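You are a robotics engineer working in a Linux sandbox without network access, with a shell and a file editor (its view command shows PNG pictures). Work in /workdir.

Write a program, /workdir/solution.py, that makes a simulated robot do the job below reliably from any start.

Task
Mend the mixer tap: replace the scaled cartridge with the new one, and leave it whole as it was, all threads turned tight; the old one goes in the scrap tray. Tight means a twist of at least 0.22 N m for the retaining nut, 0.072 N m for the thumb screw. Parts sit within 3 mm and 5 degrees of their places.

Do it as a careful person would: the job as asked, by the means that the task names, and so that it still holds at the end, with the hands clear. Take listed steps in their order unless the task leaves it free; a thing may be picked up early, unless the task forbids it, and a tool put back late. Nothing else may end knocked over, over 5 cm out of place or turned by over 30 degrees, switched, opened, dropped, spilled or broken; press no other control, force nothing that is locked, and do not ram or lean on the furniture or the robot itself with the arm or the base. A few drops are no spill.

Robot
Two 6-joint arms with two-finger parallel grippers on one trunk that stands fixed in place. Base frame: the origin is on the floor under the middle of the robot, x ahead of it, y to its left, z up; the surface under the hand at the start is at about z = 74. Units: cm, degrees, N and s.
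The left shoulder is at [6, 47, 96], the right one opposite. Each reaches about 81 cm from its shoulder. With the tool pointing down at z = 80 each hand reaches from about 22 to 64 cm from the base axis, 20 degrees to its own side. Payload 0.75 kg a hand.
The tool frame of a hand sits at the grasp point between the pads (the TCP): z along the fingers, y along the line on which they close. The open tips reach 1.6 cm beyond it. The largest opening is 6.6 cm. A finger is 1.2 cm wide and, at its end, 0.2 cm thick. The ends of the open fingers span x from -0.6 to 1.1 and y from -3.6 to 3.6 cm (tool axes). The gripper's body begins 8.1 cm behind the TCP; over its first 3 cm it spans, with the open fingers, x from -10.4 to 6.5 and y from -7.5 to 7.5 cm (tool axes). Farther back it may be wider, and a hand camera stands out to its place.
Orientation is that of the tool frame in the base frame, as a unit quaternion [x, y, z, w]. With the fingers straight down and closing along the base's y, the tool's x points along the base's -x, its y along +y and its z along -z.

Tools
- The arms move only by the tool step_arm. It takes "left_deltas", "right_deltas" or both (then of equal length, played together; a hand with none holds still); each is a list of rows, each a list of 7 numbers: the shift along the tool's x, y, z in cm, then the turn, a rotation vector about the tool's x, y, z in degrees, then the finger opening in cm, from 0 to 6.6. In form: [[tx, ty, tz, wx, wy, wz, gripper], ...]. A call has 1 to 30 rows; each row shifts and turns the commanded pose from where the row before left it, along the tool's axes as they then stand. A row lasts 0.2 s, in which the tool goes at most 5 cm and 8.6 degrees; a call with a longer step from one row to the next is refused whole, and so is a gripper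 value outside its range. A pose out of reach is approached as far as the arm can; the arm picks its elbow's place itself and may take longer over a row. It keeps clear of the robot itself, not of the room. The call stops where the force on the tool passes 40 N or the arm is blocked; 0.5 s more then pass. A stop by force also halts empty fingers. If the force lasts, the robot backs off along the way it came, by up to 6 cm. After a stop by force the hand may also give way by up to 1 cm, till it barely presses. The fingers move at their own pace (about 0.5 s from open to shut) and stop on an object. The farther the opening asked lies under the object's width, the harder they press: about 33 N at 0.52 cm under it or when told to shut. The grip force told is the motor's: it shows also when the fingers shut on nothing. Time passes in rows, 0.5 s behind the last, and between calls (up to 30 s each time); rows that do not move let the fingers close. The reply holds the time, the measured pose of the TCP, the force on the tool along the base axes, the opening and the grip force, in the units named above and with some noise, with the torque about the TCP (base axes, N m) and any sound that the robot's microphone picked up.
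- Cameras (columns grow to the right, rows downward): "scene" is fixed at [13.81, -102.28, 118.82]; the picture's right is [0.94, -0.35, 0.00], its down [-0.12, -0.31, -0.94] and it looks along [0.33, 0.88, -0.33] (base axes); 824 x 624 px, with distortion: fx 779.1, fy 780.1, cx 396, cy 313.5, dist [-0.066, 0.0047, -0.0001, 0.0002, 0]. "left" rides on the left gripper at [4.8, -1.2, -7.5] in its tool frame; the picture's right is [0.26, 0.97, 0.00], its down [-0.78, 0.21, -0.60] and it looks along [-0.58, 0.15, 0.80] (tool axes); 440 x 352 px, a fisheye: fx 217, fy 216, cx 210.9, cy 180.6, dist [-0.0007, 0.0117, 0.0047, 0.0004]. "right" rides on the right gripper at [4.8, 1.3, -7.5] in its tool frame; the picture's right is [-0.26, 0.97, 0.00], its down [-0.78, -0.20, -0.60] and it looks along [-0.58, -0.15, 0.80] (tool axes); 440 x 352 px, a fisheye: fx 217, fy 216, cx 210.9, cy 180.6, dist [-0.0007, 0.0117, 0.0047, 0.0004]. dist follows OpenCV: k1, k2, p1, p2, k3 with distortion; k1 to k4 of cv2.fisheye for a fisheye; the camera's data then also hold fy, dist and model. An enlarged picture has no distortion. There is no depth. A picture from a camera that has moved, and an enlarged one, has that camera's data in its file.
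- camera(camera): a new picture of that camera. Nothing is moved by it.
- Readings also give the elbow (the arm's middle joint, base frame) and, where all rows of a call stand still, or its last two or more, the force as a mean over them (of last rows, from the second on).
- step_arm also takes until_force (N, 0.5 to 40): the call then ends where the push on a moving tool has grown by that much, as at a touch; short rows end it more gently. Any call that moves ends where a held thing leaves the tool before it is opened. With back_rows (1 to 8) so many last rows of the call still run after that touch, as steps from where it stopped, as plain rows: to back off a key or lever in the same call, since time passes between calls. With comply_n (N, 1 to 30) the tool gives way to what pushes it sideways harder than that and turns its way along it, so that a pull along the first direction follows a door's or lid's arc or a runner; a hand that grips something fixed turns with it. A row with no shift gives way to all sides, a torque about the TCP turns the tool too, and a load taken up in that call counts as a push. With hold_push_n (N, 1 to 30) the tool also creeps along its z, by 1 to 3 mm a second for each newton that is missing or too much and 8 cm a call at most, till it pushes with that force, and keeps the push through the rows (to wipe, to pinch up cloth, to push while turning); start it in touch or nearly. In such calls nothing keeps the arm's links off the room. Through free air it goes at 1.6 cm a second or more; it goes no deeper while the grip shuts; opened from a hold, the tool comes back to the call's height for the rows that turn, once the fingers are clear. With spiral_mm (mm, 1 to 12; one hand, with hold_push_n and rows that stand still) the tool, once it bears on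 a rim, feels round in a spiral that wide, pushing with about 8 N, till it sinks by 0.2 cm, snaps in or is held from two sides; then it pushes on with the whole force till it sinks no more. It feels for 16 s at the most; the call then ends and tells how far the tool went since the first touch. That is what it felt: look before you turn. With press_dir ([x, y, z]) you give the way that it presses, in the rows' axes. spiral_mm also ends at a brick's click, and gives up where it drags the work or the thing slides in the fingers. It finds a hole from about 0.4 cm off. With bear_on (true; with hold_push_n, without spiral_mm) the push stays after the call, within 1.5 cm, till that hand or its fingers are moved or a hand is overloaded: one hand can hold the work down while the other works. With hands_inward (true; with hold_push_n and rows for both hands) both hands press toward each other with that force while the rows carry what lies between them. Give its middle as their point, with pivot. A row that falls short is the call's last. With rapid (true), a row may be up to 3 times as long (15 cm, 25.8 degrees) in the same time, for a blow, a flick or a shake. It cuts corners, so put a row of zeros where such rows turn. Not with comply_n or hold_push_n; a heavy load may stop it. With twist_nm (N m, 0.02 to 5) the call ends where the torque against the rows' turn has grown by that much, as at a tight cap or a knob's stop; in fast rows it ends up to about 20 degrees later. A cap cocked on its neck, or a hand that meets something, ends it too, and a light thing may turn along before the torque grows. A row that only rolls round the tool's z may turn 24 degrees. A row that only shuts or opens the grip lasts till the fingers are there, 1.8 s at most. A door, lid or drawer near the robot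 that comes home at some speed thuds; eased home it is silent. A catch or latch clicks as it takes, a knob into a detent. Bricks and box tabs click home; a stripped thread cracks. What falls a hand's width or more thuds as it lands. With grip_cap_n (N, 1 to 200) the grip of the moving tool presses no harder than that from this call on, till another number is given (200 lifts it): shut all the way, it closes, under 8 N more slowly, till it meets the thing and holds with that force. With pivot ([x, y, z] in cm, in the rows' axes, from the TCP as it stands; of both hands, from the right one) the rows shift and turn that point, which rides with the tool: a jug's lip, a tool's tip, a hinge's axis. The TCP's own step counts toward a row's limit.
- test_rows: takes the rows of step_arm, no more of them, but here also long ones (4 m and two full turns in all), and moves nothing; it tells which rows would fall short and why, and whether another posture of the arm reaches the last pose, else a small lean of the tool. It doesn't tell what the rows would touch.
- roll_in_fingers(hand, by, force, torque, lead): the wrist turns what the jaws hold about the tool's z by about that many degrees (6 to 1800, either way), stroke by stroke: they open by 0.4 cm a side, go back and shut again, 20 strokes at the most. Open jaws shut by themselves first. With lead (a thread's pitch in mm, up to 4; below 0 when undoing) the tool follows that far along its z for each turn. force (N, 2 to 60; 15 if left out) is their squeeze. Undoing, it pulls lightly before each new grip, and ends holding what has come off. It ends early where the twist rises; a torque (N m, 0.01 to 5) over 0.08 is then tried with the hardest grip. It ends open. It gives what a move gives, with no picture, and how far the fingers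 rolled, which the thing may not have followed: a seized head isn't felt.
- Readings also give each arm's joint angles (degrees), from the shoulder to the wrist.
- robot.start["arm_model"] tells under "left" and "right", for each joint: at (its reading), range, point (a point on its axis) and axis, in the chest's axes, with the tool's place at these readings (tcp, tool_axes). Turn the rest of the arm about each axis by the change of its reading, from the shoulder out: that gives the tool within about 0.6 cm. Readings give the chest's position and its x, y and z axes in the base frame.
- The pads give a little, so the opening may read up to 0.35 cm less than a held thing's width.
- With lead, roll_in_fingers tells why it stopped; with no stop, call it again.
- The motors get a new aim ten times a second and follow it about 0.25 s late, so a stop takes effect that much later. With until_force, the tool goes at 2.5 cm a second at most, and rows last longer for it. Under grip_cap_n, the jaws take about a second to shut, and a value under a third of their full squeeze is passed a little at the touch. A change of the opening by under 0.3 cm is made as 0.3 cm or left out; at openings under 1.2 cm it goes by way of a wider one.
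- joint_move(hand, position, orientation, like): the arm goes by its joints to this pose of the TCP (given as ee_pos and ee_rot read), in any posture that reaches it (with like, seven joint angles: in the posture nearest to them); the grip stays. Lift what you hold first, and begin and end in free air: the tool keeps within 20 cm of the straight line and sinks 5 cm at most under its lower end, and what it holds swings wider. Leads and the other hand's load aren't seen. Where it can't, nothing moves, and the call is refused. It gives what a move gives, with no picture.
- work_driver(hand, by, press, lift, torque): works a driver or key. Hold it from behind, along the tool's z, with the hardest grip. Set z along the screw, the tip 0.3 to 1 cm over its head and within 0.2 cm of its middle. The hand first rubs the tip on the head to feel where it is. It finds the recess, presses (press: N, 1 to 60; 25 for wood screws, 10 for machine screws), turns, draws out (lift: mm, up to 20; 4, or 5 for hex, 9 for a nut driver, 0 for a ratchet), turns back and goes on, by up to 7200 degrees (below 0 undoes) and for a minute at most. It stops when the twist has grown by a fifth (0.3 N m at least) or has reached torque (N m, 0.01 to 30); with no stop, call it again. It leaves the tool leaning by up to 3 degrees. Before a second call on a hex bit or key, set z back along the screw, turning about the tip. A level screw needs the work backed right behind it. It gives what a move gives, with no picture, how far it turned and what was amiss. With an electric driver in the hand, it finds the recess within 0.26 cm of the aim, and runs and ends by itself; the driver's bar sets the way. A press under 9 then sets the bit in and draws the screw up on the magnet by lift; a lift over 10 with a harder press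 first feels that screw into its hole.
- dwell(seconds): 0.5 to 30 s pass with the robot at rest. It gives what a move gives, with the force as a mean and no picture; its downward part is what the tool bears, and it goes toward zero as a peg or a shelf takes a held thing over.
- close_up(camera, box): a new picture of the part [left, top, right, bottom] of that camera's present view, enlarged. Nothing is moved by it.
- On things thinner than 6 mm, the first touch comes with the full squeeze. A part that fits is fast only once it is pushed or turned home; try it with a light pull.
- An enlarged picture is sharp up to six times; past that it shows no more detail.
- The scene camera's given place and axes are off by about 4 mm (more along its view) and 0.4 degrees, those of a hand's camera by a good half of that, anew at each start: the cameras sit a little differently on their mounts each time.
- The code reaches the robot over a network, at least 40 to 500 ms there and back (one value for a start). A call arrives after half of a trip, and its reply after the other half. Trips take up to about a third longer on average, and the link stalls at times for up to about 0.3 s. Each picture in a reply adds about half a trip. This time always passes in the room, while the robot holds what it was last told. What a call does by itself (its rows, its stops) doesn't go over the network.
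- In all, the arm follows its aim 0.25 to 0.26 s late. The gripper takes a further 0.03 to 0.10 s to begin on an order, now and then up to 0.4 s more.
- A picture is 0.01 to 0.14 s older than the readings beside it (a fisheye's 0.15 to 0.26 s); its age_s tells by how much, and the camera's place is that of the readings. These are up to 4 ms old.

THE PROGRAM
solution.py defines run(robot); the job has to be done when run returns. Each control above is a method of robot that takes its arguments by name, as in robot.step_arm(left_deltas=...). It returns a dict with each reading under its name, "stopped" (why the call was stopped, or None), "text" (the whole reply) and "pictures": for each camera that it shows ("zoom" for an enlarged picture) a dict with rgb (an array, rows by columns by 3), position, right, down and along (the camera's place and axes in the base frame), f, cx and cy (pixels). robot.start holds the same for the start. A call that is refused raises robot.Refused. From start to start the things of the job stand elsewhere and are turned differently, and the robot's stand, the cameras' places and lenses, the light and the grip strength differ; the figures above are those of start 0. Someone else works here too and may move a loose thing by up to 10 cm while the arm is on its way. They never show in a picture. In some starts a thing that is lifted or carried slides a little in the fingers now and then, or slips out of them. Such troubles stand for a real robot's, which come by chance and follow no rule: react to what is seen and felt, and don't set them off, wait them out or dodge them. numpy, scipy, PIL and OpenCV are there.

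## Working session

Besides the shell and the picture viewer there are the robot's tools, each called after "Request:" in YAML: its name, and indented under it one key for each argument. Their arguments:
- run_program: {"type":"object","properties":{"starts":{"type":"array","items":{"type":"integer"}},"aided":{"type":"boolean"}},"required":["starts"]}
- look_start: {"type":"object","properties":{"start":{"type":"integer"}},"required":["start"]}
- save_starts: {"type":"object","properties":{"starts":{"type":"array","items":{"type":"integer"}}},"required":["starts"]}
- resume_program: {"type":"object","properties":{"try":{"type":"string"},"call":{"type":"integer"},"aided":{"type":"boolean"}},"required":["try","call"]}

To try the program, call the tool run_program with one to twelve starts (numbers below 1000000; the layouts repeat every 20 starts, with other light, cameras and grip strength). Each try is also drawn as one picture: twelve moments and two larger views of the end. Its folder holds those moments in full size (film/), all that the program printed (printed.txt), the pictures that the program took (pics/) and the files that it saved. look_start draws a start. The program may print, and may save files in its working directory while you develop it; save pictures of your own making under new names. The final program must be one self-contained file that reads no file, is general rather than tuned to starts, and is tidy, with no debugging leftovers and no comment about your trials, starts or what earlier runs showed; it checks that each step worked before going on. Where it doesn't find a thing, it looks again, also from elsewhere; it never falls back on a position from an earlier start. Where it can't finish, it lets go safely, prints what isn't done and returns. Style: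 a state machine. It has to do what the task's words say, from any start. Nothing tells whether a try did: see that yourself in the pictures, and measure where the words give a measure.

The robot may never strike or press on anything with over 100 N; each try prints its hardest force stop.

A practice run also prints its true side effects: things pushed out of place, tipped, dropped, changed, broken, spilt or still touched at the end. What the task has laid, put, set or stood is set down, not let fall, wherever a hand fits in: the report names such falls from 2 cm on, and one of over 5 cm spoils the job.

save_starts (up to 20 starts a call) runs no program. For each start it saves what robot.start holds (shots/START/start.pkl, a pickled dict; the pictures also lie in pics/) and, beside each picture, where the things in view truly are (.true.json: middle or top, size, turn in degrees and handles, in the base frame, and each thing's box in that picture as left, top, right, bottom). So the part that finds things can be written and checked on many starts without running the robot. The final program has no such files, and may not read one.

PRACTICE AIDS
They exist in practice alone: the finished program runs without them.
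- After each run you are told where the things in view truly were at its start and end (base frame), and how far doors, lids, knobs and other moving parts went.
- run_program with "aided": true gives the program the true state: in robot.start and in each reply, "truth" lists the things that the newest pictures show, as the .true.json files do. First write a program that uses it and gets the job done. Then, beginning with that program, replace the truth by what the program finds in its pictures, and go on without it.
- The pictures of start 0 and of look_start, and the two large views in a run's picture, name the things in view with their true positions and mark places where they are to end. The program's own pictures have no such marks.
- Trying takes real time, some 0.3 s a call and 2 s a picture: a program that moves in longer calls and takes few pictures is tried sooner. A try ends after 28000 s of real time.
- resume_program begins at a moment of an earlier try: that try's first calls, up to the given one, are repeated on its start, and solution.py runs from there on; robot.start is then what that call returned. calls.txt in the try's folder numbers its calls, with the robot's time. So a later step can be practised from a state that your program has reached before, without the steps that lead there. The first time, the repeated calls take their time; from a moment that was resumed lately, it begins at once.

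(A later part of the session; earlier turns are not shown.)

```bash
cd /workdir/runs; for s in 81 82 83; do echo "=== $s"; grep -n "== STATE\|SETBACK\|EVENT\|DROP\|EXC\|identify" 034_start$s/log.txt | cut -c1-220 | head -150; done
```

```text
=== 81
1:[0 0s] == STATE survey ['old', 'nut', 'dome', 'lever', 'screw', 'cover'] 93 MB 21:13:57
22:[3 9s] == STATE calibrate ['old', 'nut', 'dome', 'lever', 'screw', 'cover'] 113 MB 21:14:17
52:[16 39s] == STATE survey_trays ['old', 'nut', 'dome', 'lever', 'screw', 'cover'] 113 MB 21:14:47
72:[22 52s] == STATE resume ['old', 'nut', 'dome', 'lever', 'screw', 'cover'] 138 MB 21:15:08
73:[22 52s] == STATE take_off ['old', 'nut', 'dome', 'lever', 'screw', 'cover'] 138 MB 21:15:09
89:[34 73s] == STATE resume ['old', 'nut', 'dome', 'lever', 'screw'] 138 MB 21:15:27
90:[34 73s] == STATE put_aside ['old', 'nut', 'dome', 'lever', 'screw'] 138 MB 21:15:27
102:[48 94s] == STATE resume ['old', 'nut', 'dome', 'lever', 'screw'] 138 MB 21:15:54
103:[48 94s] == STATE take_off ['old', 'nut', 'dome', 'lever', 'screw'] 138 MB 21:15:54
144:[100 175s] == STATE resume ['old', 'nut', 'dome', 'lever'] 138 MB 21:17:31
145:[100 175s] == STATE put_aside ['old', 'nut', 'dome', 'lever'] 138 MB 21:17:31
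159:[126 212s] == STATE resume ['old', 'nut', 'dome', 'lever'] 138 MB 21:18:13
160:[126 212s] == STATE take_off ['old', 'nut', 'dome', 'lever'] 138 MB 21:18:13
174:[139 231s] == STATE resume ['old', 'nut', 'dome'] 138 MB 21:18:35
175:[139 231s] == STATE put_aside ['old', 'nut', 'dome'] 138 MB 21:18:35
177:[140 234s] !! SETBACK the lever left the fingers | truth {'mixer body': ([40.0, -13.9, 80.7], -102.0, 0), 'new cartridge': ([49.7, -63.2, 77.7], -86.0, 0), 'mixer lever': ([47.1, -18.7, 76.3], 177.0, 0), 'dome shroud
178:[140 234s] == STATE recover ['old', 'nut', 'dome'] 138 MB 21:18:39
180:[147 243s] == STATE resume ['old', 'nut', 'dome'] 138 MB 21:18:44
181:[147 243s] == STATE retrieve ['old', 'nut', 'dome'] 138 MB 21:18:44
190:[151 249s] identify lever
207:[156 262s]   identify lever -> ('lever', array([ 46.76, -20.5 ,  74.94]), 180, 5) {'centre': [47.1, -18.7, 76.3], 'yaw': 177.0, 'tilt': 0}
208:[157 270s] == STATE resume ['old', 'nut', 'dome'] 138 MB 21:19:12
209:[157 270s] == STATE take_off ['old', 'nut', 'dome'] 138 MB 21:19:12
224:[170 288s] == STATE resume ['old', 'nut'] 138 MB 21:19:32
225:[170 288s] == STATE put_aside ['old', 'nut'] 138 MB 21:19:32
237:[184 308s] == STATE resume ['old', 'nut'] 138 MB 21:19:59
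238:[184 308s] == STATE take_off ['old', 'nut'] 138 MB 21:19:59
239:[184 308s] ** EVENT ("state == 'take_off' and top == 'nut' and not held", "flip('dome', 'dome on edge')")
269:[213 354s] !! SETBACK the dome on edge is not where it was | truth {'mixer body': ([40.0, -13.9, 80.7], -102.0, 0), 'new cartridge': ([49.8, -63.2, 77.7], -86.0, 0), 'mixer lever': ([47.1, -18.7, 76.3], 177.0, 0), 'd
270:[213 354s] == STATE recover ['old', 'nut'] 138 MB 21:20:56
272:[219 362s] == STATE resume ['old', 'nut'] 138 MB 21:21:01
273:[219 362s] == STATE retrieve ['old', 'nut'] 138 MB 21:21:01
291:[229 392s] identify dome
310:[234 405s]   identify dome -> ('dome on edge', array([ 38.79, -57.69,  74.55]), 146, 91) {'centre': [37.5, -59.0, 77.1], 'yaw': 145.0, 'tilt': 90}
311:[235 418s] == STATE resume ['old', 'nut'] 138 MB 21:22:01
312:[235 418s] == STATE stand_up ['old', 'nut'] 138 MB 21:22:02
327:[250 437s] == STATE resume ['old', 'nut'] 138 MB 21:22:22
328:[250 437s] == STATE put_aside ['old', 'nut'] 138 MB 21:22:22
340:[264 467s] == STATE resume ['old', 'nut'] 138 MB 21:23:00
341:[264 467s] == STATE take_off ['old', 'nut'] 138 MB 21:23:00
=== 82
1:[0 0s] == STATE survey ['old', 'nut', 'dome', 'lever', 'screw', 'cover'] 93 MB 21:13:59
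20:[3 8s] == STATE calibrate ['old', 'nut', 'dome', 'lever', 'screw', 'cover'] 113 MB 21:14:17
50:[16 41s] == STATE survey_trays ['old', 'nut', 'dome', 'lever', 'screw', 'cover'] 113 MB 21:14:54
70:[22 55s] == STATE resume ['old', 'nut', 'dome', 'lever', 'screw', 'cover'] 138 MB 21:15:15
71:[22 55s] == STATE take_off ['old', 'nut', 'dome', 'lever', 'screw', 'cover'] 138 MB 21:15:15
89:[40 84s] == STATE resume ['old', 'nut', 'dome', 'lever', 'screw'] 138 MB 21:15:48
90:[40 84s] == STATE put_aside ['old', 'nut', 'dome', 'lever', 'screw'] 138 MB 21:15:48
102:[55 110s] == STATE resume ['old', 'nut', 'dome', 'lever', 'screw'] 138 MB 21:16:21
103:[55 110s] == STATE take_off ['old', 'nut', 'dome', 'lever', 'screw'] 138 MB 21:16:21
146:[121 211s] == STATE resume ['old', 'nut', 'dome', 'lever'] 138 MB 21:18:22
147:[121 211s] == STATE put_aside ['old', 'nut', 'dome', 'lever'] 138 MB 21:18:22
161:[145 247s] == STATE resume ['old', 'nut', 'dome', 'lever'] 138 MB 21:19:05
162:[145 247s] == STATE take_off ['old', 'nut', 'dome', 'lever'] 138 MB 21:19:05
178:[160 269s] == STATE resume ['old', 'nut', 'dome'] 138 MB 21:19:30
179:[160 269s] == STATE put_aside ['old', 'nut', 'dome'] 138 MB 21:19:30
191:[174 290s] == STATE resume ['old', 'nut', 'dome'] 138 MB 21:19:58
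192:[174 290s] == STATE take_off ['old', 'nut', 'dome'] 138 MB 21:19:58
207:[188 311s] == STATE resume ['old', 'nut'] 138 MB 21:20:21
208:[188 311s] == STATE put_aside ['old', 'nut'] 138 MB 21:20:21
209:[188 311s] ** EVENT ("state == 'put_aside' and held == 'dome'", "moved('tray', -5, 7, -15)")
213:[191 316s] !! SETBACK the tray is not where it was | truth {'mixer body': ([38.4, -0.6, 80.7], -102.0, 0), 'new cartridge': ([48.1, -47.1, 77.7], -105.0, 0), 'mixer lever': ([45.5, -34.9, 75.9], 180.0, 0), 'dome shro
214:[191 316s] == STATE recover ['old', 'nut'] 138 MB 21:20:30
216:[197 326s] == STATE resume ['old', 'nut'] 138 MB 21:20:39
217:[197 326s] == STATE survey_trays ['old', 'nut'] 138 MB 21:20:39
234:[204 342s] == STATE resume ['old', 'nut'] 138 MB 21:21:02
235:[204 342s] == STATE put_aside ['old', 'nut'] 138 MB 21:21:02
247:[218 363s] == STATE resume ['old', 'nut'] 138 MB 21:21:29
248:[218 363s] == STATE take_off ['old', 'nut'] 138 MB 21:21:29
282:[265 438s] == STATE resume ['old'] 138 MB 21:22:45
283:[265 438s] == STATE put_aside ['old'] 138 MB 21:22:45
295:[280 468s] == STATE resume ['old'] 138 MB 21:23:24
296:[280 468s] == STATE take_off ['old'] 138 MB 21:23:24
311:[295 491s] == STATE resume [] 138 MB 21:23:47
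312:[295 491s] == STATE hand_over [] 138 MB 21:23:47
321:[309 518s] == STATE resume [] 138 MB 21:24:17
322:[309 518s] == STATE take_over [] 138 MB 21:24:17
346:[326 550s] == STATE resume [] 138 MB 21:24:52
347:[326 550s] == STATE scrap [] 138 MB 21:24:52
359:[342 576s] == STATE resume [] 138 MB 21:25:20
360:[342 576s] == STATE fetch [] 138 MB 21:25:20
=== 83
1:[0 0s] == STATE survey ['old', 'nut', 'dome', 'lever', 'screw', 'cover'] 93 MB 21:13:59
21:[3 9s] == STATE calibrate ['old', 'nut', 'dome', 'lever', 'screw', 'cover'] 113 MB 21:14:18
51:[16 44s] == STATE survey_trays ['old', 'nut', 'dome', 'lever', 'screw', 'cover'] 114 MB 21:14:52
71:[22 58s] == STATE resume ['old', 'nut', 'dome', 'lever', 'screw', 'cover'] 138 MB 21:15:13
72:[22 58s] == STATE take_off ['old', 'nut', 'dome', 'lever', 'screw', 'cover'] 138 MB 21:15:13
88:[34 81s] == STATE resume ['old', 'nut', 'dome', 'lever', 'screw'] 138 MB 21:15:36
89:[34 81s] == STATE put_aside ['old', 'nut', 'dome', 'lever', 'screw'] 138 MB 21:15:36
90:[34 81s] ** EVENT ("state == 'put_aside' and held == 'cover'", "far('cover', 33, 12)")
120:[73 157s] == STATE resume ['old', 'nut', 'dome', 'lever', 'screw'] 138 MB 21:16:55
121:[73 157s] == STATE retrieve ['old', 'nut', 'dome', 'lever', 'screw'] 138 MB 21:16:55
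133:[77 165s] identify cover
150:[82 190s]   identify cover -> ('cover', array([30.95, 11.91, 74.02]), 124, 2) {'centre': [31.3, 11.8, 74.7], 'yaw': -150.0, 'tilt': 0}
151:[83 203s] == STATE resume ['old', 'nut', 'dome', 'lever', 'screw'] 145 MB 21:17:46
152:[83 203s] == STATE take_off ['old', 'nut', 'dome', 'lever', 'screw'] 145 MB 21:17:46
193:[135 292s] == STATE resume ['old', 'nut', 'dome', 'lever'] 145 MB 21:19:19
194:[135 292s] == STATE put_aside ['old', 'nut', 'dome', 'lever'] 145 MB 21:19:19
208:[162 335s] == STATE resume ['old', 'nut', 'dome', 'lever'] 145 MB 21:20:07
209:[162 335s] == STATE take_off ['old', 'nut', 'dome', 'lever'] 145 MB 21:20:07
223:[179 361s] == STATE resume ['old', 'nut', 'dome'] 145 MB 21:20:31
224:[179 361s] == STATE put_aside ['old', 'nut', 'dome'] 145 MB 21:20:31
236:[194 385s] == STATE resume ['old', 'nut', 'dome'] 145 MB 21:20:58
237:[194 385s] == STATE take_off ['old', 'nut', 'dome'] 145 MB 21:20:58
252:[212 413s] == STATE resume ['old', 'nut'] 145 MB 21:21:26
253:[212 413s] == STATE put_aside ['old', 'nut'] 145 MB 21:21:26
265:[227 436s] == STATE resume ['old', 'nut'] 145 MB 21:21:54
266:[227 436s] == STATE take_off ['old', 'nut'] 145 MB 21:21:54
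300:[267 508s] == STATE resume ['old'] 145 MB 21:23:06
301:[267 508s] == STATE put_aside ['old'] 145 MB 21:23:06
313:[281 538s] == STATE resume ['old'] 145 MB 21:23:42
314:[281 538s] == STATE take_off ['old'] 145 MB 21:23:43
329:[297 564s] == STATE resume [] 145 MB 21:24:07
330:[297 564s] == STATE hand_over [] 145 MB 21:24:08
339:[309 592s] == STATE resume [] 145 MB 21:24:34
340:[309 592s] == STATE take_over [] 145 MB 21:24:35
364:[326 623s] == STATE resume [] 145 MB 21:25:07
365:[326 623s] == STATE scrap [] 145 MB 21:25:07
377:[340 648s] == STATE resume [] 145 MB 21:25:31
378:[340 648s] == STATE fetch [] 145 MB 21:25:31
402:[355 676s] == STATE resume [] 145 MB 21:25:59
403:[355 676s] == STATE fit [] 145 MB 21:25:59
415:[383 715s] == STATE fasten ['new'] 145 MB 21:26:41
418:[387 720s] == STATE resume ['new'] 145 MB 21:26:46
419:[387 720s] == STATE fetch ['new'] 145 MB 21:26:46
431:[399 740s] == STATE resume ['new'] 145 MB 21:27:03
432:[399 740s] == STATE fit ['new'] 145 MB 21:27:03
451:[427 781s] == STATE fasten ['new', 'nut'] 145 MB 21:27:48
488:[478 904s] == STATE resume ['new', 'nut'] 145 MB 21:29:52
489:[478 904s] == STATE fetch ['new', 'nut'] 145 MB 21:29:52
501:[491 925s] == STATE resume ['new', 'nut'] 145 MB 21:30:08
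502:[491 925s] == STATE fit ['new', 'nut'] 145 MB 21:30:08
519:[523 969s] == STATE fasten ['new', 'nut', 'dome'] 145 MB 21:31:19
529:[538 991s] == STATE resume ['new', 'nut', 'dome'] 145 MB 21:31:51
530:[538 991s] == STATE fetch ['new', 'nut', 'dome'] 145 MB 21:31:51
544:[554 1016s] == STATE resume ['new', 'nut', 'dome'] 145 MB 21:32:12
545:[554 1016s] == STATE fit ['new', 'nut', 'dome'] 145 MB 21:32:12
558:[582 1054s] == STATE fasten ['new', 'nut', 'dome', 'lever'] 145 MB 21:32:54
561:[586 1059s] == STATE resume ['new', 'nut', 'dome', 'lever'] 145 MB 21:32:59
562:[586 1059s] == STATE fetch ['new', 'nut', 'dome', 'lever'] 145 MB 21:32:59
574:[598 1078s] == STATE resume ['new', 'nut', 'dome', 'lever'] 145 MB 21:33:15
575:[598 1078s] == STATE fit ['new', 'nut', 'dome', 'lever'] 145 MB 21:33:15
587:[623 1115s] == STATE fasten ['new', 'nut', 'dome', 'lever', 'screw'] 145 MB 21:33:52
630:[685 1233s] == STATE resume ['new', 'nut', 'dome', 'lever', 'screw'] 145 MB 21:36:02
631:[685 1233s] == STATE fetch ['new', 'nut', 'dome', 'lever', 'screw'] 145 MB 21:36:02
645:[699 1259s] == STATE resume ['new', 'nut', 'dome', 'lever', 'screw'] 145 MB 21:36:22
646:[699 1259s] == STATE hand_over ['new', 'nut', 'dome', 'lever', 'screw'] 145 MB 21:36:22
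655:[712 1290s] == STATE resume ['new', 'nut', 'dome', 'lever', 'screw'] 145 MB 21:36:50
656:[712 1290s] == STATE fetch ['new', 'nut', 'dome', 'lever', 'screw'] 145 MB 21:36:50
670:[726 1312s] == STATE resume ['new', 'nut', 'dome', 'lever', 'screw'] 145 MB 21:37:09
671:[726 1312s] == STATE hand_over ['new', 'nut', 'dome', 'lever', 'screw'] 145 MB 21:37:09
680:[738 1340s] == STATE resume ['new', 'nut', 'dome', 'lever', 'screw'] 145 MB 21:37:35
681:[738 1340s] == STATE fetch ['new', 'nut', 'dome', 'lever', 'screw'] 145 MB 21:37:35
697:[757 1369s] == STATE resume ['new', 'nut', 'dome', 'lever', 'screw'] 145 MB 21:38:01
698:[757 1369s] == STATE hand_over ['new', 'nut', 'dome', 'lever', 'screw'] 145 MB 21:38:01
707:[770 1399s] == STATE resume ['new', 'nut', 'dome', 'lever', 'screw'] 145 MB 21:38:28
708:[770 1399s] == STATE fetch ['new', 'nut', 'dome', 'lever', 'screw'] 145 MB 21:38:28
722:[785 1422s] == STATE resume ['new', 'nut', 'dome', 'lever', 'screw'] 145 MB 21:38:48
723:[785 1422s] == STATE hand_over ['new', 'nut', 'dome', 'lever', 'screw'] 145 MB 21:38:48
732:[799 1453s] == STATE resume ['new', 'nut', 'dome', 'lever', 'screw'] 145 MB 21:39:20
733:[799 1453s] == STATE fetch ['new', 'nut', 'dome', 'lever', 'screw'] 145 MB 21:39:20
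747:[817 1480s] == STATE resume ['new', 'nut', 'dome', 'lever', 'screw'] 145 MB 21:39:41
748:[817 1480s] == STATE hand_over ['new', 'nut', 'dome', 'lever', 'screw'] 145 MB 21:39:41
757:[827 1506s] == STATE resume ['new', 'nut', 'dome', 'lever', 'screw'] 145 MB 21:40:05
758:[827 1506s] == STATE fetch ['new', 'nut', 'dome', 'lever', 'screw'] 145 MB 21:40:05
772:[840 1527s] == STATE resume ['new', 'nut', 'dome', 'lever', 'screw'] 145 MB 21:40:24
773:[840 1527s] == STATE hand_over ['new', 'nut', 'dome', 'lever', 'screw'] 145 MB 21:40:24
782:[851 1554s] == STATE resume ['new', 'nut', 'dome', 'lever', 'screw'] 145 MB 21:40:49
783:[851 1554s] == STATE fetch ['new', 'nut', 'dome', 'lever', 'screw'] 145 MB 21:40:49
797:[866 1578s] == STATE resume ['new', 'nut', 'dome', 'lever', 'screw'] 145 MB 21:41:09
798:[866 1578s] == STATE hand_over ['new', 'nut', 'dome', 'lever', 'screw'] 145 MB 21:41:09
807:[878 1606s] == STATE resume ['new', 'nut', 'dome', 'lever', 'screw'] 145 MB 21:41:36
808:[878 1606s] == STATE fetch ['new', 'nut', 'dome', 'lever', 'screw'] 145 MB 21:41:36
822:[893 1629s] == STATE resume ['new', 'nut', 'dome', 'lever', 'screw'] 145 MB 21:41:55
823:[893 1629s] == STATE hand_over ['new', 'nut', 'dome', 'lever', 'screw'] 145 MB 21:41:55
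832:[905 1657s] == STATE resume ['new', 'nut', 'dome', 'lever', 'screw'] 145 MB 21:42:18
833:[905 1657s] == STATE fetch ['new', 'nut', 'dome', 'lever', 'screw'] 145 MB 21:42:18
847:[921 1683s] == STATE resume ['new', 'nut', 'dome', 'lever', 'screw'] 145 MB 21:42:40
848:[921 1683s] == STATE hand_over ['new', 'nut', 'dome', 'lever', 'screw'] 145 MB 21:42:40
857:[934 1714s] == STATE resume ['new', 'nut', 'dome', 'lever', 'screw'] 145 MB 21:43:09
859:[934 1714s] == STATE fetch ['new', 'nut', 'dome', 'lever', 'screw'] 145 MB 21:43:09
875:[954 1744s] == STATE resume ['new', 'nut', 'dome', 'lever', 'screw'] 145 MB 21:43:34
876:[954 1744s] == STATE hand_over ['new', 'nut', 'dome', 'lever', 'screw'] 145 MB 21:43:34
885:[966 1773s] == STATE resume ['new', 'nut', 'dome', 'lever', 'screw'] 145 MB 21:44:00
886:[966 1773s] == STATE fetch ['new', 'nut', 'dome', 'lever', 'screw'] 145 MB 21:44:00
900:[980 1795s] == STATE resume ['new', 'nut', 'dome', 'lever', 'screw'] 145 MB 21:44:18
901:[980 1795s] == STATE hand_over ['new', 'nut', 'dome', 'lever', 'screw'] 145 MB 21:44:18
910:[993 1824s] == STATE resume ['new', 'nut', 'dome', 'lever', 'screw'] 145 MB 21:44:42
911:[993 1824s] == STATE fetch ['new', 'nut', 'dome', 'lever', 'screw'] 145 MB 21:44:42
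927:[1013 1854s] == STATE resume ['new', 'nut', 'dome', 'lever', 'screw'] 145 MB 21:45:07
928:[1013 1854s] == STATE hand_over ['new', 'nut', 'dome', 'lever', 'screw'] 145 MB 21:45:07
937:[1026 1883s] == STATE resume ['new', 'nut', 'dome', 'lever', 'screw'] 145 MB 21:45:34
938:[1026 1883s] == STATE fetch ['new', 'nut', 'dome', 'lever', 'screw'] 145 MB 21:45:34
952:[1042 1908s] == STATE resume ['new', 'nut', 'dome', 'lever', 'screw'] 145 MB 21:45:55
953:[1042 1908s] == STATE hand_over ['new', 'nut', 'dome', 'lever', 'screw'] 145 MB 21:45:55
962:[1053 1934s] == STATE resume ['new', 'nut', 'dome', 'lever', 'screw'] 145 MB 21:46:21
963:[1053 1934s] == STATE fetch ['new', 'nut', 'dome', 'lever', 'screw'] 145 MB 21:46:21
977:[1067 1956s] == STATE resume ['new', 'nut', 'dome', 'lever', 'screw'] 145 MB 21:46:41
978:[1067 1956s] == STATE hand_over ['new', 'nut', 'dome', 'lever', 'screw'] 145 MB 21:46:41
987:[1080 1986s] == STATE resume ['new', 'nut', 'dome', 'lever', 'screw'] 145 MB 21:47:09
988:[1080 1986s] == STATE fetch ['new', 'nut', 'dome', 'lever', 'screw'] 145 MB 21:47:09
1002:[1096 2009s] == STATE resume ['new', 'nut', 'dome', 'lever', 'screw'] 145 MB 21:47:29
1003:[1096 2009s] == STATE hand_over ['new', 'nut', 'dome', 'lever', 'screw'] 145 MB 21:47:29
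1012:[1111 2041s] == STATE resume ['new', 'nut', 'dome', 'lever', 'screw'] 145 MB 21:47:56
1013:[1111 2041s] == STATE fetch ['new', 'nut', 'dome', 'lever', 'screw'] 145 MB 21:47:56
1027:[1126 2064s] == STATE resume ['new', 'nut', 'dome', 'lever', 'screw'] 145 MB 21:48:16
1028:[1126 2064s] == STATE hand_over ['new', 'nut', 'dome', 'lever', 'screw'] 145 MB 21:48:16
1037:[1137 2092s] == STATE resume ['new', 'nut', 'dome', 'lever', 'screw'] 145 MB 21:48:42
1038:[1137 2092s] == STATE fetch ['new', 'nut', 'dome', 'lever', 'screw'] 145 MB 21:48:42
1052:[1153 2117s] == STATE resume ['new', 'nut', 'dome', 'lever', 'screw'] 145 MB 21:49:02
1053:[1153 2117s] == STATE hand_over ['new', 'nut', 'dome', 'lever', 'screw'] 145 MB 21:49:02
1062:[1166 2147s] == STATE resume ['new', 'nut', 'dome', 'lever', 'screw'] 145 MB 21:49:30
1063:[1166 2147s] == STATE fetch ['new', 'nut', 'dome', 'lever', 'screw'] 145 MB 21:49:31
1077:[1187 2178s] == STATE resume ['new', 'nut', 'dome', 'lever', 'screw'] 145 MB 21:49:54
1078:[1187 2178s] == STATE hand_over ['new', 'nut', 'dome', 'lever', 'screw'] 145 MB 21:49:55
1087:[1199 2206s] == STATE resume ['new', 'nut', 'dome', 'lever', 'screw'] 145 MB 21:50:22
1088:[1199 2206s] == STATE fetch ['new', 'nut', 'dome', 'lever', 'screw'] 145 MB 21:50:22
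1102:[1214 2230s] == STATE resume ['new', 'nut', 'dome', 'lever', 'screw'] 145 MB 21:50:42
1103:[1214 2230s] == STATE hand_over ['new', 'nut', 'dome', 'lever', 'screw'] 145 MB 21:50:42
1112:[1228 2261s] == STATE resume ['new', 'nut', 'dome', 'lever', 'screw'] 145 MB 21:51:11
1113:[1228 2261s] == STATE fetch ['new', 'nut', 'dome', 'lever', 'screw'] 145 MB 21:51:11
1127:[1242 2283s] == STATE resume ['new', 'nut', 'dome', 'lever', 'screw'] 145 MB 21:51:31
1128:[1242 2283s] == STATE hand_over ['new', 'nut', 'dome', 'lever', 'screw'] 145 MB 21:51:31
1137:[1255 2312s] == STATE resume ['new', 'nut', 'dome', 'lever', 'screw'] 145 MB 21:52:00
1138:[1255 2312s] == STATE fetch ['new', 'nut', 'dome', 'lever', 'screw'] 145 MB 21:52:00
1152:[1273 2339s] == STATE resume ['new', 'nut', 'dome', 'lever', 'screw'] 145 MB 21:52:21
1153:[1273 2339s] == STATE hand_over ['new', 'nut', 'dome', 'lever', 'screw'] 145 MB 21:52:21
1162:[1285 2366s] == STATE resume ['new', 'nut', 'dome', 'lever', 'screw'] 145 MB 21:52:45
1163:[1285 2366s] == STATE fetch ['new', 'nut', 'dome', 'lever', 'screw'] 145 MB 21:52:45
1177:[1299 2388s] == STATE resume ['new', 'nut', 'dome', 'lever', 'screw'] 145 MB 21:53:04
1178:[1299 2388s] == STATE hand_over ['new', 'nut', 'dome', 'lever', 'screw'] 145 MB 21:53:04
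1187:[1312 2417s] == STATE resume ['new', 'nut', 'dome', 'lever', 'screw'] 145 MB 21:53:29
```

```bash
cd /workdir/runs; sed -n 631,680p 034_start83/log.txt | cut -c1-200; grep "free_place" 034_start83/log.txt | sed -n 8,16p; ls 034_start83 | grep state | head -60 | tail -22
```

```text
[685 1233s] == STATE fetch ['new', 'nut', 'dome', 'lever', 'screw'] 145 MB 21:36:02
[688 1243s]    fit tap OK n 106 share 0.76 0.71 sur 1.3 [-0.04  0.11  0.07 -0.07 -0.03  0.  ]
[688 1243s]    fit left OK n 56 share 0.98 sur 0.3 [-0.   -0.    0.01 -0.04  0.04  0.  ]
[688 1243s] approach left cover -90
[688 1243s]   choose_grip left cover -90 -> [-90   0   0] wt -36 room 4.0
[690 1247s]    fit cover OK n 68 share 0.85 0.85 sur 1.6 [ 0.05 -0.06  0.01  0.56 -0.09  0.02]
[690 1247s]    truth cover [31.3, 11.8, 74.7] [74.0, 75.4] yaw -150.0 tilt 0 | belief [31.16 11.86 73.95] yaw 124 tilt 2.0
[690 1247s]   choose_grip left cover -90 -> [-90   0   0] wt -36 room 4.0
[693 1252s]   settle 1.6 -> True [-0.08  0.   -0.16  0.33  0.24  0.18] elbow 101
[694 1253s]   close_on left cover -> p[31.1  11.89 75.71] F[-1.1  0.1 -1.1] Tz 0.07 q6 -36.0 w 2.18 33.4  
[697 1257s]   creep 0.5 15 -> True p[31.12 11.85 76.27] F[ 3.8 -5.7 -4.2] Tz -0.06 q6 -35.9 w 2.18 33.4  
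[699 1259s]    fit cover OK n 41 share 0.85 0.95 sur 1.4 [-0.04  0.02  0.    1.23 -1.89  0.17]
[699 1259s]    truth cover [31.4, 11.8, 76.4] [75.6, 77.1] yaw -150.0 tilt 0 | belief [31.18 11.91 75.6 ] yaw 125 tilt 1.9
[699 1259s]   lift left cover 1.2 -> [-0.08  0.02  1.75] [-0.03 -0.02 -1.  ]
[699 1259s] == STATE resume ['new', 'nut', 'dome', 'lever', 'screw'] 145 MB 21:36:22
[699 1259s] == STATE hand_over ['new', 'nut', 'dome', 'lever', 'screw'] 145 MB 21:36:22
[699 1259s]   free_place left cover 58.32 <function Job.hand_over.<locals>.merit at 0x7fc8a77e5e40> -> (array([33.,  9., 74.]), np.float64(58.31570291568173))
[699 1259s] set_down left cover
[701 1270s]    fit cover OK n 42 share 0.82 0.88 sur 0.7 [-0.02  0.01  0.02  1.66  3.03  0.02]
[701 1270s]    truth cover [33.4, 9.1, 77.5] [76.7, 78.3] yaw -2.0 tilt 2 | belief [33.25  9.24 76.7 ] yaw -87 tilt 3.4
[703 1274s]   settle 1.75 0.25 -> True [-0.05  0.05 -0.01 -0.34 -0.02 -0.37] elbow 93
[708 1280s]   creep -1.8 3 -> False p[33.17  8.91 75.7 ] F[-1.8  1.9  4.1] Tz -0.02 q6 110.8 w 2.18 33.2  
[711 1284s]    fit cover OK n 68 share 0.96 sur 2.0 [ 0.05  0.02  0.    0.32  0.59 -0.02]
[711 1284s]    truth cover [33.4, 8.9, 74.7] [74.0, 75.4] yaw -2.0 tilt 0 | belief [33.22  8.91 74.  ] yaw -87 tilt 0.0
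[712 1290s] == STATE resume ['new', 'nut', 'dome', 'lever', 'screw'] 145 MB 21:36:50
[712 1290s] == STATE fetch ['new', 'nut', 'dome', 'lever', 'screw'] 145 MB 21:36:50
[715 1295s]    fit tap OK n 96 share 0.78 0.68 sur 0.5 [-0.    0.04 -0.01 -0.09  0.03 -0.04]
[715 1295s]    fit left OK n 56 share 0.98 sur 0.6 [-0.01 -0.    0.03 -0.05  0.07  0.  ]
[715 1295s] approach left cover -90
[715 1295s]   choose_grip left cover -90 -> [-90   0   0] wt -36 room 1.4
[717 1299s]    fit cover OK n 68 share 0.87 0.85 sur 1.4 [-0.04  0.02 -0.08  0.05  0.06  0.  ]
[717 1299s]    truth cover [33.4, 8.9, 74.7] [74.0, 75.4] yaw -2.0 tilt 0 | belief [33.21  8.96 73.99] yaw -87 tilt 0.0
[717 1299s]   choose_grip left cover -90 -> [-90   0   0] wt -36 room 1.5
[719 1304s]   settle 1.6 -> True [-0.06 -0.03  0.01  0.09  0.38  0.  ] elbow 91
[720 1305s]   close_on left cover -> p[33.2   8.88 75.9 ] F[-0.6  1.4  2.1] Tz -0.03 q6 -35.5 w 2.21 33.5  
[724 1310s]   creep 0.5 15 -> True p[33.22  8.86 76.42] F[ 6.  -6.2 -4.1] Tz 0.06 q6 -46.6 w 2.21 32.9  
[726 1312s]    fit cover OK n 44 share 0.80 0.84 sur 1.1 [ 0.17  0.01 -0.01  0.61 -2.39 -0.04]
[726 1312s]    truth cover [33.4, 8.8, 76.6] [75.9, 77.4] yaw -14.0 tilt 1 | belief [33.21  8.92 75.91] yaw -99 tilt 2.8
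[726 1312s]   lift left cover 1.2 -> [-0.08  0.02  1.91] [ 0.05 -0.01 -1.  ]
[726 1312s] == STATE resume ['new', 'nut', 'dome', 'lever', 'screw'] 145 MB 21:37:09
[726 1312s] == STATE hand_over ['new', 'nut', 'dome', 'lever', 'screw'] 145 MB 21:37:09
[726 1312s]   free_place left cover 58.32 <function Job.hand_over.<locals>.merit at 0x7fc8a77e5e40> -> (array([33.,  8., 74.]), np.float64(58.31570291568173))
[726 1312s] set_down left cover
[728 1323s]    fit cover OK n 44 share 0.93 sur 0.7 [ 0.01 -0.   -0.04 -0.13  0.21 -0.  ]
[728 1323s]    truth cover [33.1, 8.0, 77.3] [76.5, 78.1] yaw 146.0 tilt 2 | belief [33.01  8.07 76.55] yaw 62 tilt 0.1
[729 1325s]   settle 1.91 0.25 -> True [-0.06  0.05  0.22 -0.13  0.02 -0.13] elbow 91
[734 1331s]   creep -1.8 3 -> False p[32.9   7.87 75.93] F[-4.6  6.8  4.7] Tz -0.04 q6 110.9 w 2.21 33.1  
[737 1334s]    fit cover OK n 68 share 0.96 sur 1.9 [-0.01 -0.07  0.01  0.18 -0.57 -0.  ]
[737 1334s]    truth cover [33.1, 7.8, 74.7] [74.0, 75.4] yaw 147.0 tilt 0 | belief [32.96  7.85 74.  ] yaw 62 tilt 0.0
[738 1340s] == STATE resume ['new', 'nut', 'dome', 'lever', 'screw'] 145 MB 21:37:35
[329 628s]   free_place left old -36.7 <function Cell.put_in.<locals>.<lambda> at 0x7fc8bdd03c40> -> (array([45.13, 17.27, 74.4 ]), np.float64(-36.69553376009018))
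[699 1259s]   free_place left cover 58.32 <function Job.hand_over.<locals>.merit at 0x7fc8a77e5e40> -> (array([33.,  9., 74.]), np.float64(58.31570291568173))
[726 1312s]   free_place left cover 58.32 <function Job.hand_over.<locals>.merit at 0x7fc8a77e5e40> -> (array([33.,  8., 74.]), np.float64(58.31570291568173))
[757 1369s]   free_place left cover 58.32 <function Job.hand_over.<locals>.merit at 0x7fc8a75e1f80> -> (array([33.,  9., 74.]), np.float64(58.31570291568173))
[785 1422s]   free_place left cover 58.32 <function Job.hand_over.<locals>.merit at 0x7fc8a75e1f80> -> (array([33.,  9., 74.]), np.float64(58.31570291568173))
[817 1480s]   free_place left cover 58.32 <function Job.hand_over.<locals>.merit at 0x7fc8a759a200> -> (array([33.,  9., 74.]), np.float64(58.31570291568173))
[840 1527s]   free_place left cover 58.32 <function Job.hand_over.<locals>.merit at 0x7fc8a75e1f80> -> (array([33.,  9., 74.]), np.float64(58.31570291568173))
[866 1578s]   free_place left cover 58.32 <function Job.hand_over.<locals>.merit at 0x7fc8a75e1f80> -> (array([33.,  9., 74.]), np.float64(58.31570291568173))
[893 1629s]   free_place left cover 58.32 <function Job.hand_over.<locals>.merit at 0x7fc8a75e1f80> -> (array([33.,  9., 74.]), np.float64(58.31570291568173))
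state_1199_resume.bin
state_1214_hand_over.bin
state_1214_resume.bin
state_1228_fetch.bin
state_1228_resume.bin
state_1242_hand_over.bin
state_1242_resume.bin
state_1255_fetch.bin
state_1255_resume.bin
state_1273_hand_over.bin
state_1273_resume.bin
state_1285_fetch.bin
state_1285_resume.bin
state_1299_hand_over.bin
state_1299_resume.bin
state_1312_fetch.bin
state_1312_resume.bin
state_1328_hand_over.bin
state_1328_resume.bin
state_1342_fetch.bin
state_1342_resume.bin
state_135_put_aside.bin
```

```bash
cd /workdir/runs; for s in 93 94; do echo "=== $s"; grep -n "SETBACK\|EVENT\|DROP\|EXC\|identify\|retrieve\|stand_up\|survey_trays\|free_place" 034_start$s/log.txt | cut -c1-200; done; grep -n "mixer body" 034_start82/log.txt | head -3 | cut -c1-200; grep -n "\*\*" 034_start82/log.txt | cut -c1-200; cat /workdir/dev/off.py; cat /workdir/dev/devlib.py
```

```text
=== 93
50:[16 39s] == STATE survey_trays ['old', 'nut', 'dome', 'lever', 'screw', 'cover'] 113 MB 21:14:46
94:[42 83s]   free_place right cover -90 <function Cell.put_in.<locals>.<lambda> at 0x7f2e82f15e40> -> (array([ 43.47, -32.75,  74.4 ]), -90)
146:[103 174s]   free_place right screw -90 -> (array([ 51.32, -28.69,  76.7 ]), -90)
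179:[149 235s]   free_place right lever -90 <function Cell.put_in.<locals>.<lambda> at 0x7f2e82c42200> -> (array([ 41.9 , -45.57,  74.4 ]), -90)
208:[177 274s]   free_place right dome -90 <function Cell.put_in.<locals>.<lambda> at 0x7f2e82c89f80> -> (array([ 49.85, -39.16,  74.39]), -90)
256:[238 367s]   free_place right nut -90 <function Cell.put_in.<locals>.<lambda> at 0x7f2e91cb5260> -> (array([ 37.48, -32.13,  74.39]), -90)
282:[261 399s]   free_place right old -58.34 <function Job.hand_over.<locals>.merit at 0x7f2e82c89f80> -> (array([27., -8., 74.]), np.float64(-58.3388074001937))
320:[296 461s]   free_place left old -29.28 <function Cell.put_in.<locals>.<lambda> at 0x7f2e91cb5260> -> (array([38.65, 27.21, 74.4 ]), np.float64(-29.281310421221885))
330:[308 479s] ** EVENT ("state == 'fetch' and len(stack) == 0", "moved('new', -5, 5, 30)")
345:[311 484s] !! SETBACK the new is not where it was | truth {'mixer body': ([37.4, 0.1, 80.7], -160.0, 0), 'new cartridge': ([54.6, -45.4, 77.7], -79.0, 0), 'mixer lever': ([42.0, -42.6, 75.9], -179
349:[318 502s] == STATE retrieve [] 138 MB 21:23:42
359:[324 509s] identify new
376:[329 523s]   identify new -> ('new', array([ 54.86, -44.5 ,  74.43]), 102, 0) {'centre': [54.6, -45.4, 77.7], 'yaw': -79.0, 'tilt': 0}
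418:[370 586s] ** EVENT ("state == 'fetch' and len(stack) == 1", "moved('nut', 5, 6, 20)")
422:[373 591s] !! SETBACK the nut is not where it was | truth {'mixer body': ([37.4, 0.1, 80.7], -160.0, 0), 'new cartridge': ([38.1, -1.8, 87.7], -160.0, 0), 'mixer lever': ([42.0, -42.6, 75.9], -179
426:[380 600s] == STATE retrieve ['new'] 138 MB 21:25:29
440:[386 609s] identify nut
465:[391 626s]   identify nut -> ('nut', array([ 37.76, -32.2 ,  74.54]), -155, 0) {'centre': [37.8, -33.1, 75.2], 'yaw': 91.0, 'tilt': 0}
583:[571 897s] ** EVENT ("state == 'fetch' and len(stack) == 3", "moved('lever', -4, 6, 25)")
588:[574 904s] !! SETBACK the lever is not where it was | truth {'mixer body': ([37.4, 0.1, 80.7], -160.0, 0), 'new cartridge': ([38.1, -1.7, 87.7], -161.0, 0), 'mixer lever': ([42.9, -37.2, 75.9], -1
592:[580 912s] == STATE retrieve ['new', 'nut', 'dome'] 138 MB 21:31:29
602:[586 921s] identify lever
619:[591 936s]   identify lever -> ('lever', array([ 42.79, -39.92,  74.31]), -179, 4) {'centre': [42.9, -37.2, 75.9], 'yaw': -179.0, 'tilt': 0}
=== 94
53:[16 40s] == STATE survey_trays ['old', 'nut', 'dome', 'lever', 'screw', 'cover'] 114 MB 21:15:25
97:[37 76s]   free_place right cover -90 <function Cell.put_in.<locals>.<lambda> at 0x7fd3b2d12200> -> (array([ 36.96, -22.31,  74.4 ]), -90)
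149:[108 177s]   free_place right screw -90 -> (array([ 50.26, -22.39,  76.7 ]), -90)
184:[152 235s]   free_place right lever -90 <function Cell.put_in.<locals>.<lambda> at 0x7fd3b2d12660> -> (array([ 43.28, -29.7 ,  74.39]), -90)
215:[180 272s]   free_place right dome -90 <function Cell.put_in.<locals>.<lambda> at 0x7fd3b2fe5e40> -> (array([ 34.69, -34.13,  74.39]), -90)
263:[240 368s]   free_place right nut -90 <function Cell.put_in.<locals>.<lambda> at 0x7fd3c4237a60> -> (array([ 34.67, -26.3 ,  74.39]), -90)
289:[267 404s]   free_place right old -58.32 <function Job.hand_over.<locals>.merit at 0x7fd3b6d5da80> -> (array([25., -8., 74.]), np.float64(-58.32453126189079))
327:[299 464s]   free_place left old -27.74 <function Cell.put_in.<locals>.<lambda> at 0x7fd3b2d59f80> -> (array([37.45, 29.03, 74.4 ]), np.float64(-27.73528052784445))
362:[326 508s] !! SETBACK the new left the fingers | truth {'mixer body': ([33.5, 2.2, 80.7], -136.0, 0), 'new cartridge': ([46.4, -37.9, 77.7], -101.0, 0), 'mixer lever': ([42.8, -26.4, 75.9], -179.0
366:[334 517s] == STATE retrieve [] 138 MB 21:24:19
375:[338 522s] identify new
392:[343 537s]   identify new -> ('new', array([ 46.73, -37.99,  74.36]), -101, 0) {'centre': [46.4, -37.9, 77.7], 'yaw': -101.0, 'tilt': 0}
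504:[483 759s] ** EVENT ("state == 'fetch' and len(stack) == 2", "moved('dome', 6, -5, 0)")
509:[486 766s] !! SETBACK the dome is not where it was | truth {'mixer body': ([33.5, 2.2, 80.7], -135.0, 0), 'new cartridge': ([34.8, 0.8, 87.7], -137.0, 0), 'mixer lever': ([42.8, -26.4, 75.9], -179
513:[493 775s] == STATE retrieve ['new', 'nut'] 138 MB 21:28:53
522:[499 786s] identify dome
539:[504 800s]   identify dome -> ('dome', array([ 34.59, -34.58,  74.23]), -156, 2) {'centre': [34.3, -34.3, 75.7], 'yaw': -179.0, 'tilt': 0}
599:[579 902s] !! SETBACK the lever left the fingers | truth {'mixer body': ([33.5, 2.2, 80.7], -135.0, 0), 'new cartridge': ([34.8, 0.8, 87.7], -137.0, 0), 'mixer lever': ([43.9, -29.1, 75.9], 159.0,
603:[586 911s] == STATE retrieve ['new', 'nut', 'dome'] 138 MB 21:31:27
612:[590 918s] identify lever
629:[595 933s]   identify lever -> ('lever', array([ 43.1 , -32.58,  74.39]), 157, 4) {'centre': [43.9, -29.1, 75.9], 'yaw': 159.0, 'tilt': 0}
662:[635 993s] ** EVENT ("state == 'fetch' and len(stack) == 4", "moved('tray', 6, -6, 15)")
666:[638 999s] !! SETBACK the screw is not where it was | truth {'mixer body': ([33.5, 2.2, 80.7], -135.0, 0), 'new cartridge': ([34.8, 0.8, 87.7], -137.0, 0), 'mixer lever': ([32.6, 3.3, 90.6], -138.
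670:[646 1009s] == STATE retrieve ['new', 'nut', 'dome', 'lever'] 138 MB 21:33:09
673:[649 1017s] !! SETBACK the holder is not where it was | truth {'mixer body': ([33.5, 2.2, 80.7], -135.0, 0), 'new cartridge': ([34.8, 0.8, 87.7], -137.0, 0), 'mixer lever': ([32.6, 3.3, 90.6], -13
677:[658 1028s] == STATE survey_trays ['new', 'nut', 'dome', 'lever'] 138 MB 21:33:22
689:[661 1032s] == STATE retrieve ['new', 'nut', 'dome', 'lever'] 138 MB 21:33:30
768:[763 1187s] ** EVENT ("state == 'fetch' and len(stack) == 5", "moved('cover', -6, 4, 0)")
773:[767 1200s] !! SETBACK the cover is not where it was | truth {'mixer body': ([33.5, 2.2, 80.7], -135.0, 0), 'new cartridge': ([34.8, 0.8, 87.7], -137.0, 0), 'mixer lever': ([32.6, 3.2, 90.7], -137
777:[774 1209s] == STATE retrieve ['new', 'nut', 'dome', 'lever', 'screw'] 138 MB 21:36:28
791:[780 1221s] identify cover
806:[785 1237s]   identify cover -> ('cover', array([ 37.19, -22.46,  74.42]), -142, 7) {'centre': [36.9, -22.2, 75.1], 'yaw': 180.0, 'tilt': 0}
213:[191 316s] !! SETBACK the tray is not where it was | truth {'mixer body': ([38.4, -0.6, 80.7], -102.0, 0), 'new cartridge': ([48.1, -47.1, 77.7], -105.0, 0), 'mixer lever': ([45.5, -34.9, 75.9], 1
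81:[29 72s]   ** right p[40.38 -0.74 93.3 ] F[1.4 1.9 0.6] Tz 0.02 q6 57.5 w 2.23 28.5  heard: pop
83:[30 73s]   ** right p[40.4  -0.77 93.34] F[ 5.7  7.  -1.3] Tz 0.02 q6 57.5 w 2.23 29.5  heard: snap
84:[38 82s]   ** right p[40.49 -0.91 94.26] F[ 9.2 11.6  2.7] Tz -0.01 q6 -14.4 w 2.23 29.6  heard: pop
202:[181 303s]   ** right p[41.11 -1.56 88.34] F[-3.4 -2.8 -3.6] Tz -0.03 q6 63.8 w 5.12 29.0  heard: pop
209:[188 311s] ** EVENT ("state == 'put_aside' and held == 'dome'", "moved('tray', -5, 7, -15)")
import glob,os
STATE=''
exec(open('/workdir/dev/core.py').read()); exec(open('/workdir/dev/devlib.py').read())
def load(p):
    f=[x for x in glob.glob('/workdir/runs/'+p) if x.endswith('.pkl')]; assert len(f)==1,(p,f)
    return loads(open(f[0],'rb').read())
def grid(ims,cols,out='/tmp/m.jpg',size=None):
    if size: ims=[cv2.resize(i,(size,int(size*i.shape[0]/i.shape[1])),interpolation=cv2.INTER_AREA) for i in ims]
    h=max(i.shape[0] for i in ims); w=max(i.shape[1] for i in ims); rows=-(-len(ims)//cols)
    M=np.zeros((rows*h,cols*w,3),np.uint8)
    for k,i in enumerate(ims): M[k//cols*h:k//cols*h+i.shape[0],k%cols*w:k%cols*w+i.shape[1]]=i
    cv2.imwrite(out,M)
def rect(view,pose,z,half,n=560,c=(0,0),step=.5):
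    """top view of plane z of a frame (pose in camera frame)"""
    u=(np.arange(n)+.5)/n*2*half-half; X,Y=np.meshgrid(u+c[0],-u+c[1]); P=np.stack([X,Y,X*0+z],-1)
    im=np.ascontiguousarray(view.sample(view.project(apply(pose,P)),view.rgb)[:,:,::-1])
    im=(255*(im/255)**.7).astype(np.uint8)
    for g in np.arange(-12,12,step):
        for h in np.arange(-12,12,step):
            a,b=(g-c[0]+half)/2/half*n,(half-h+c[1])/2/half*n
            if 0<a<n and 0<b<n: cv2.circle(im,(int(a),int(b)),2 if g==0 or h==0 else 1,(0,255,0) if g%1==0 and h%1==0 else (255,0,255),-1)
    return im
def adjust(make,p0,items,free,iters=6,show=True,extra=None):
    """items: (view, pose in cam, cov, blockers)"""
    p=dict(p0); poses=[it[1] for it in items]; fits=[]
    for it in range(iters):
        n=len(free); H=np.diag([1/.15**2]*n); g=-H@np.array([p[k]-p0[k] for k in free]); fits=[]
        for v,M,C,bl in items:
            f=Fit(v,make(**p),M,C,bl); fits.append(f)
            if f.share<.3: continue
            pose=M@from_twist(f.twist); eye=invert(pose)[:3,3]; rows=make(**p).edges(eye); at,normal,tint,motion=f.trace()
            allp=v.project(apply(pose,rows[:,:3])); idx=np.array([np.argmin(np.abs(allp-a).sum(1)) for a in at])
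            steps=np.arange(-3,3.1,.25); look=v.edginess(at[:,None]+normal[:,None]*steps[:,None],normal,tint,1.0,True)
            k=look.argmax(1); r=steps[k]; w=np.tanh(np.maximum(look.max(1),0)/.03)*(k>0)*(k<len(steps)-1)/(1+r**2)*min(1,100/len(at))
            J=[]
            for key in free:
                r2=make(**{**p,key:p[key]+1e-4}).edges(eye)
                J.append(((v.project(apply(pose,r2[idx,:3]))-at)*normal).sum(1)/1e-4 if len(r2)==len(rows) else 0*r)
            J=np.array(J).T; A=np.einsum('ni,nij->nj',normal,motion); S=np.linalg.inv(f.prior)
            Haa=A.T*w@A+S; Hap=A.T*w@J; ga=A.T@(w*r)-S@f.twist
            H+=J.T*w@J-Hap.T@np.linalg.solve(Haa,Hap); g+=J.T@(w*r)-Hap.T@np.linalg.solve(Haa,ga)
        d=np.linalg.solve(H,g)
        for k,x in zip(free,d): p[k]+=x*1.3
    print({k:(round(float(p[k]),3),round(float(s),3)) for k,s in zip(free,np.sqrt(np.diag(np.linalg.inv(H))))})
    for f in fits: print('  n',f.count,'share %.2f'%f.share,f.count and 'sur %.1f'%f.surprise,f.twist)
    return p,[overlay(it[0],[f],1) for it,f in zip(items,fits)]
import pickle, base64, zlib, io, sys, time, copy
np.set_printoptions(precision=2, suppress=True, linewidth=200)
class Link:
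    """counts calls and logs them"""
    def __init__(s, robot, n=0):
        s.robot, s.n, s.start, s.Refused, s.t = robot, n, robot.start, robot.Refused, 0
        s.truth = {}; s.last = {}; s.logf = open('calls_log.txt', 'w'); s.pic=None
        s.note(robot.start)
    def note(s, r):
        s.fresh = {t['name']: t for t in r.get('truth', []) or []}; s.truth.update(s.fresh)
        s.last.update({k: v for k, v in r.items() if k != 'pictures'})
        s.t = r.get('time_s', s.t)
        if r.get('pictures'): s.pic=list(r['pictures'].values())[0]
    def __getattr__(s, name):
        if name.startswith('__'): raise AttributeError(name)
        def f(**k):
            s.n += 1
            r = getattr(s.robot, name)(**k); s.note(r)
            kk = {a: (len(b), np.round(np.sum(b, 0)[:6], 2).tolist(), b[-1][6]) if a.endswith('deltas') else b for a, b in k.items()}
            h = 'left' if 'left_deltas' in k or k.get('hand') == 'left' else 'right'
            extra = [l for l in r['text'].split('\n') if not l.startswith(('left_', 'right_', 'time_s', 'chest', 'right j', 'left j', 'truth'))] if name not in ('camera', 'close_up') else ''
            print(s.n, s.t, name, kk, '->', *[r.get(h + x) for x in ('_ee_pos', '_force', '_ft_torque', '_width', '_grasp_force') if h + x in r], extra or '', file=s.logf, flush=True)
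            return r
        return f
class _P(pickle.Pickler):
    def persistent_id(s, o):
        if isinstance(o, Link): return 'link'
        if isinstance(o, type) and globals().get(o.__name__) is o: return 'cls:' + o.__name__
def dumps(o):
    b = io.BytesIO(); _P(b).dump(o); return zlib.compress(b.getvalue())
def loads(b, link=None):
    class U(pickle.Unpickler):
        def persistent_load(s, i): return link if i == 'link' else globals()[i[4:]]
    return U(io.BytesIO(zlib.decompress(b))).load()
def _view_get(s): return {k: v for k, v in s.__dict__.items() if k not in ('log', 'light', 'blurred')}
def _view_set(s, d): s.__dict__.update(d); s.light = s.rgb.astype(np.float32) + 12; s.blurred = {}
View.__getstate__, View.__setstate__ = _view_get, _view_set
def overlay(view, fits, k=2):
    im = cv2.resize(view.rgb[:, :, ::-1], None, fx=k, fy=k, interpolation=cv2.INTER_CUBIC)
    def dot(u, c, r=14):
        if np.abs(u).max() < 3000: cv2.circle(im, tuple(((u + .5) * k * 16 - 8).astype(int).tolist()), r, c, -1, cv2.LINE_AA, 4)
    for f in fits:
        if not f.count: continue
        at = f.trace()[0]
        for i, u in enumerate(at): dot(u, (0, 255, 0) if len(f.good) == len(at) and f.good[i] else (255, 0, 255) if len(f.good) == len(at) else (255, 255, 0), 14)
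    return im
```

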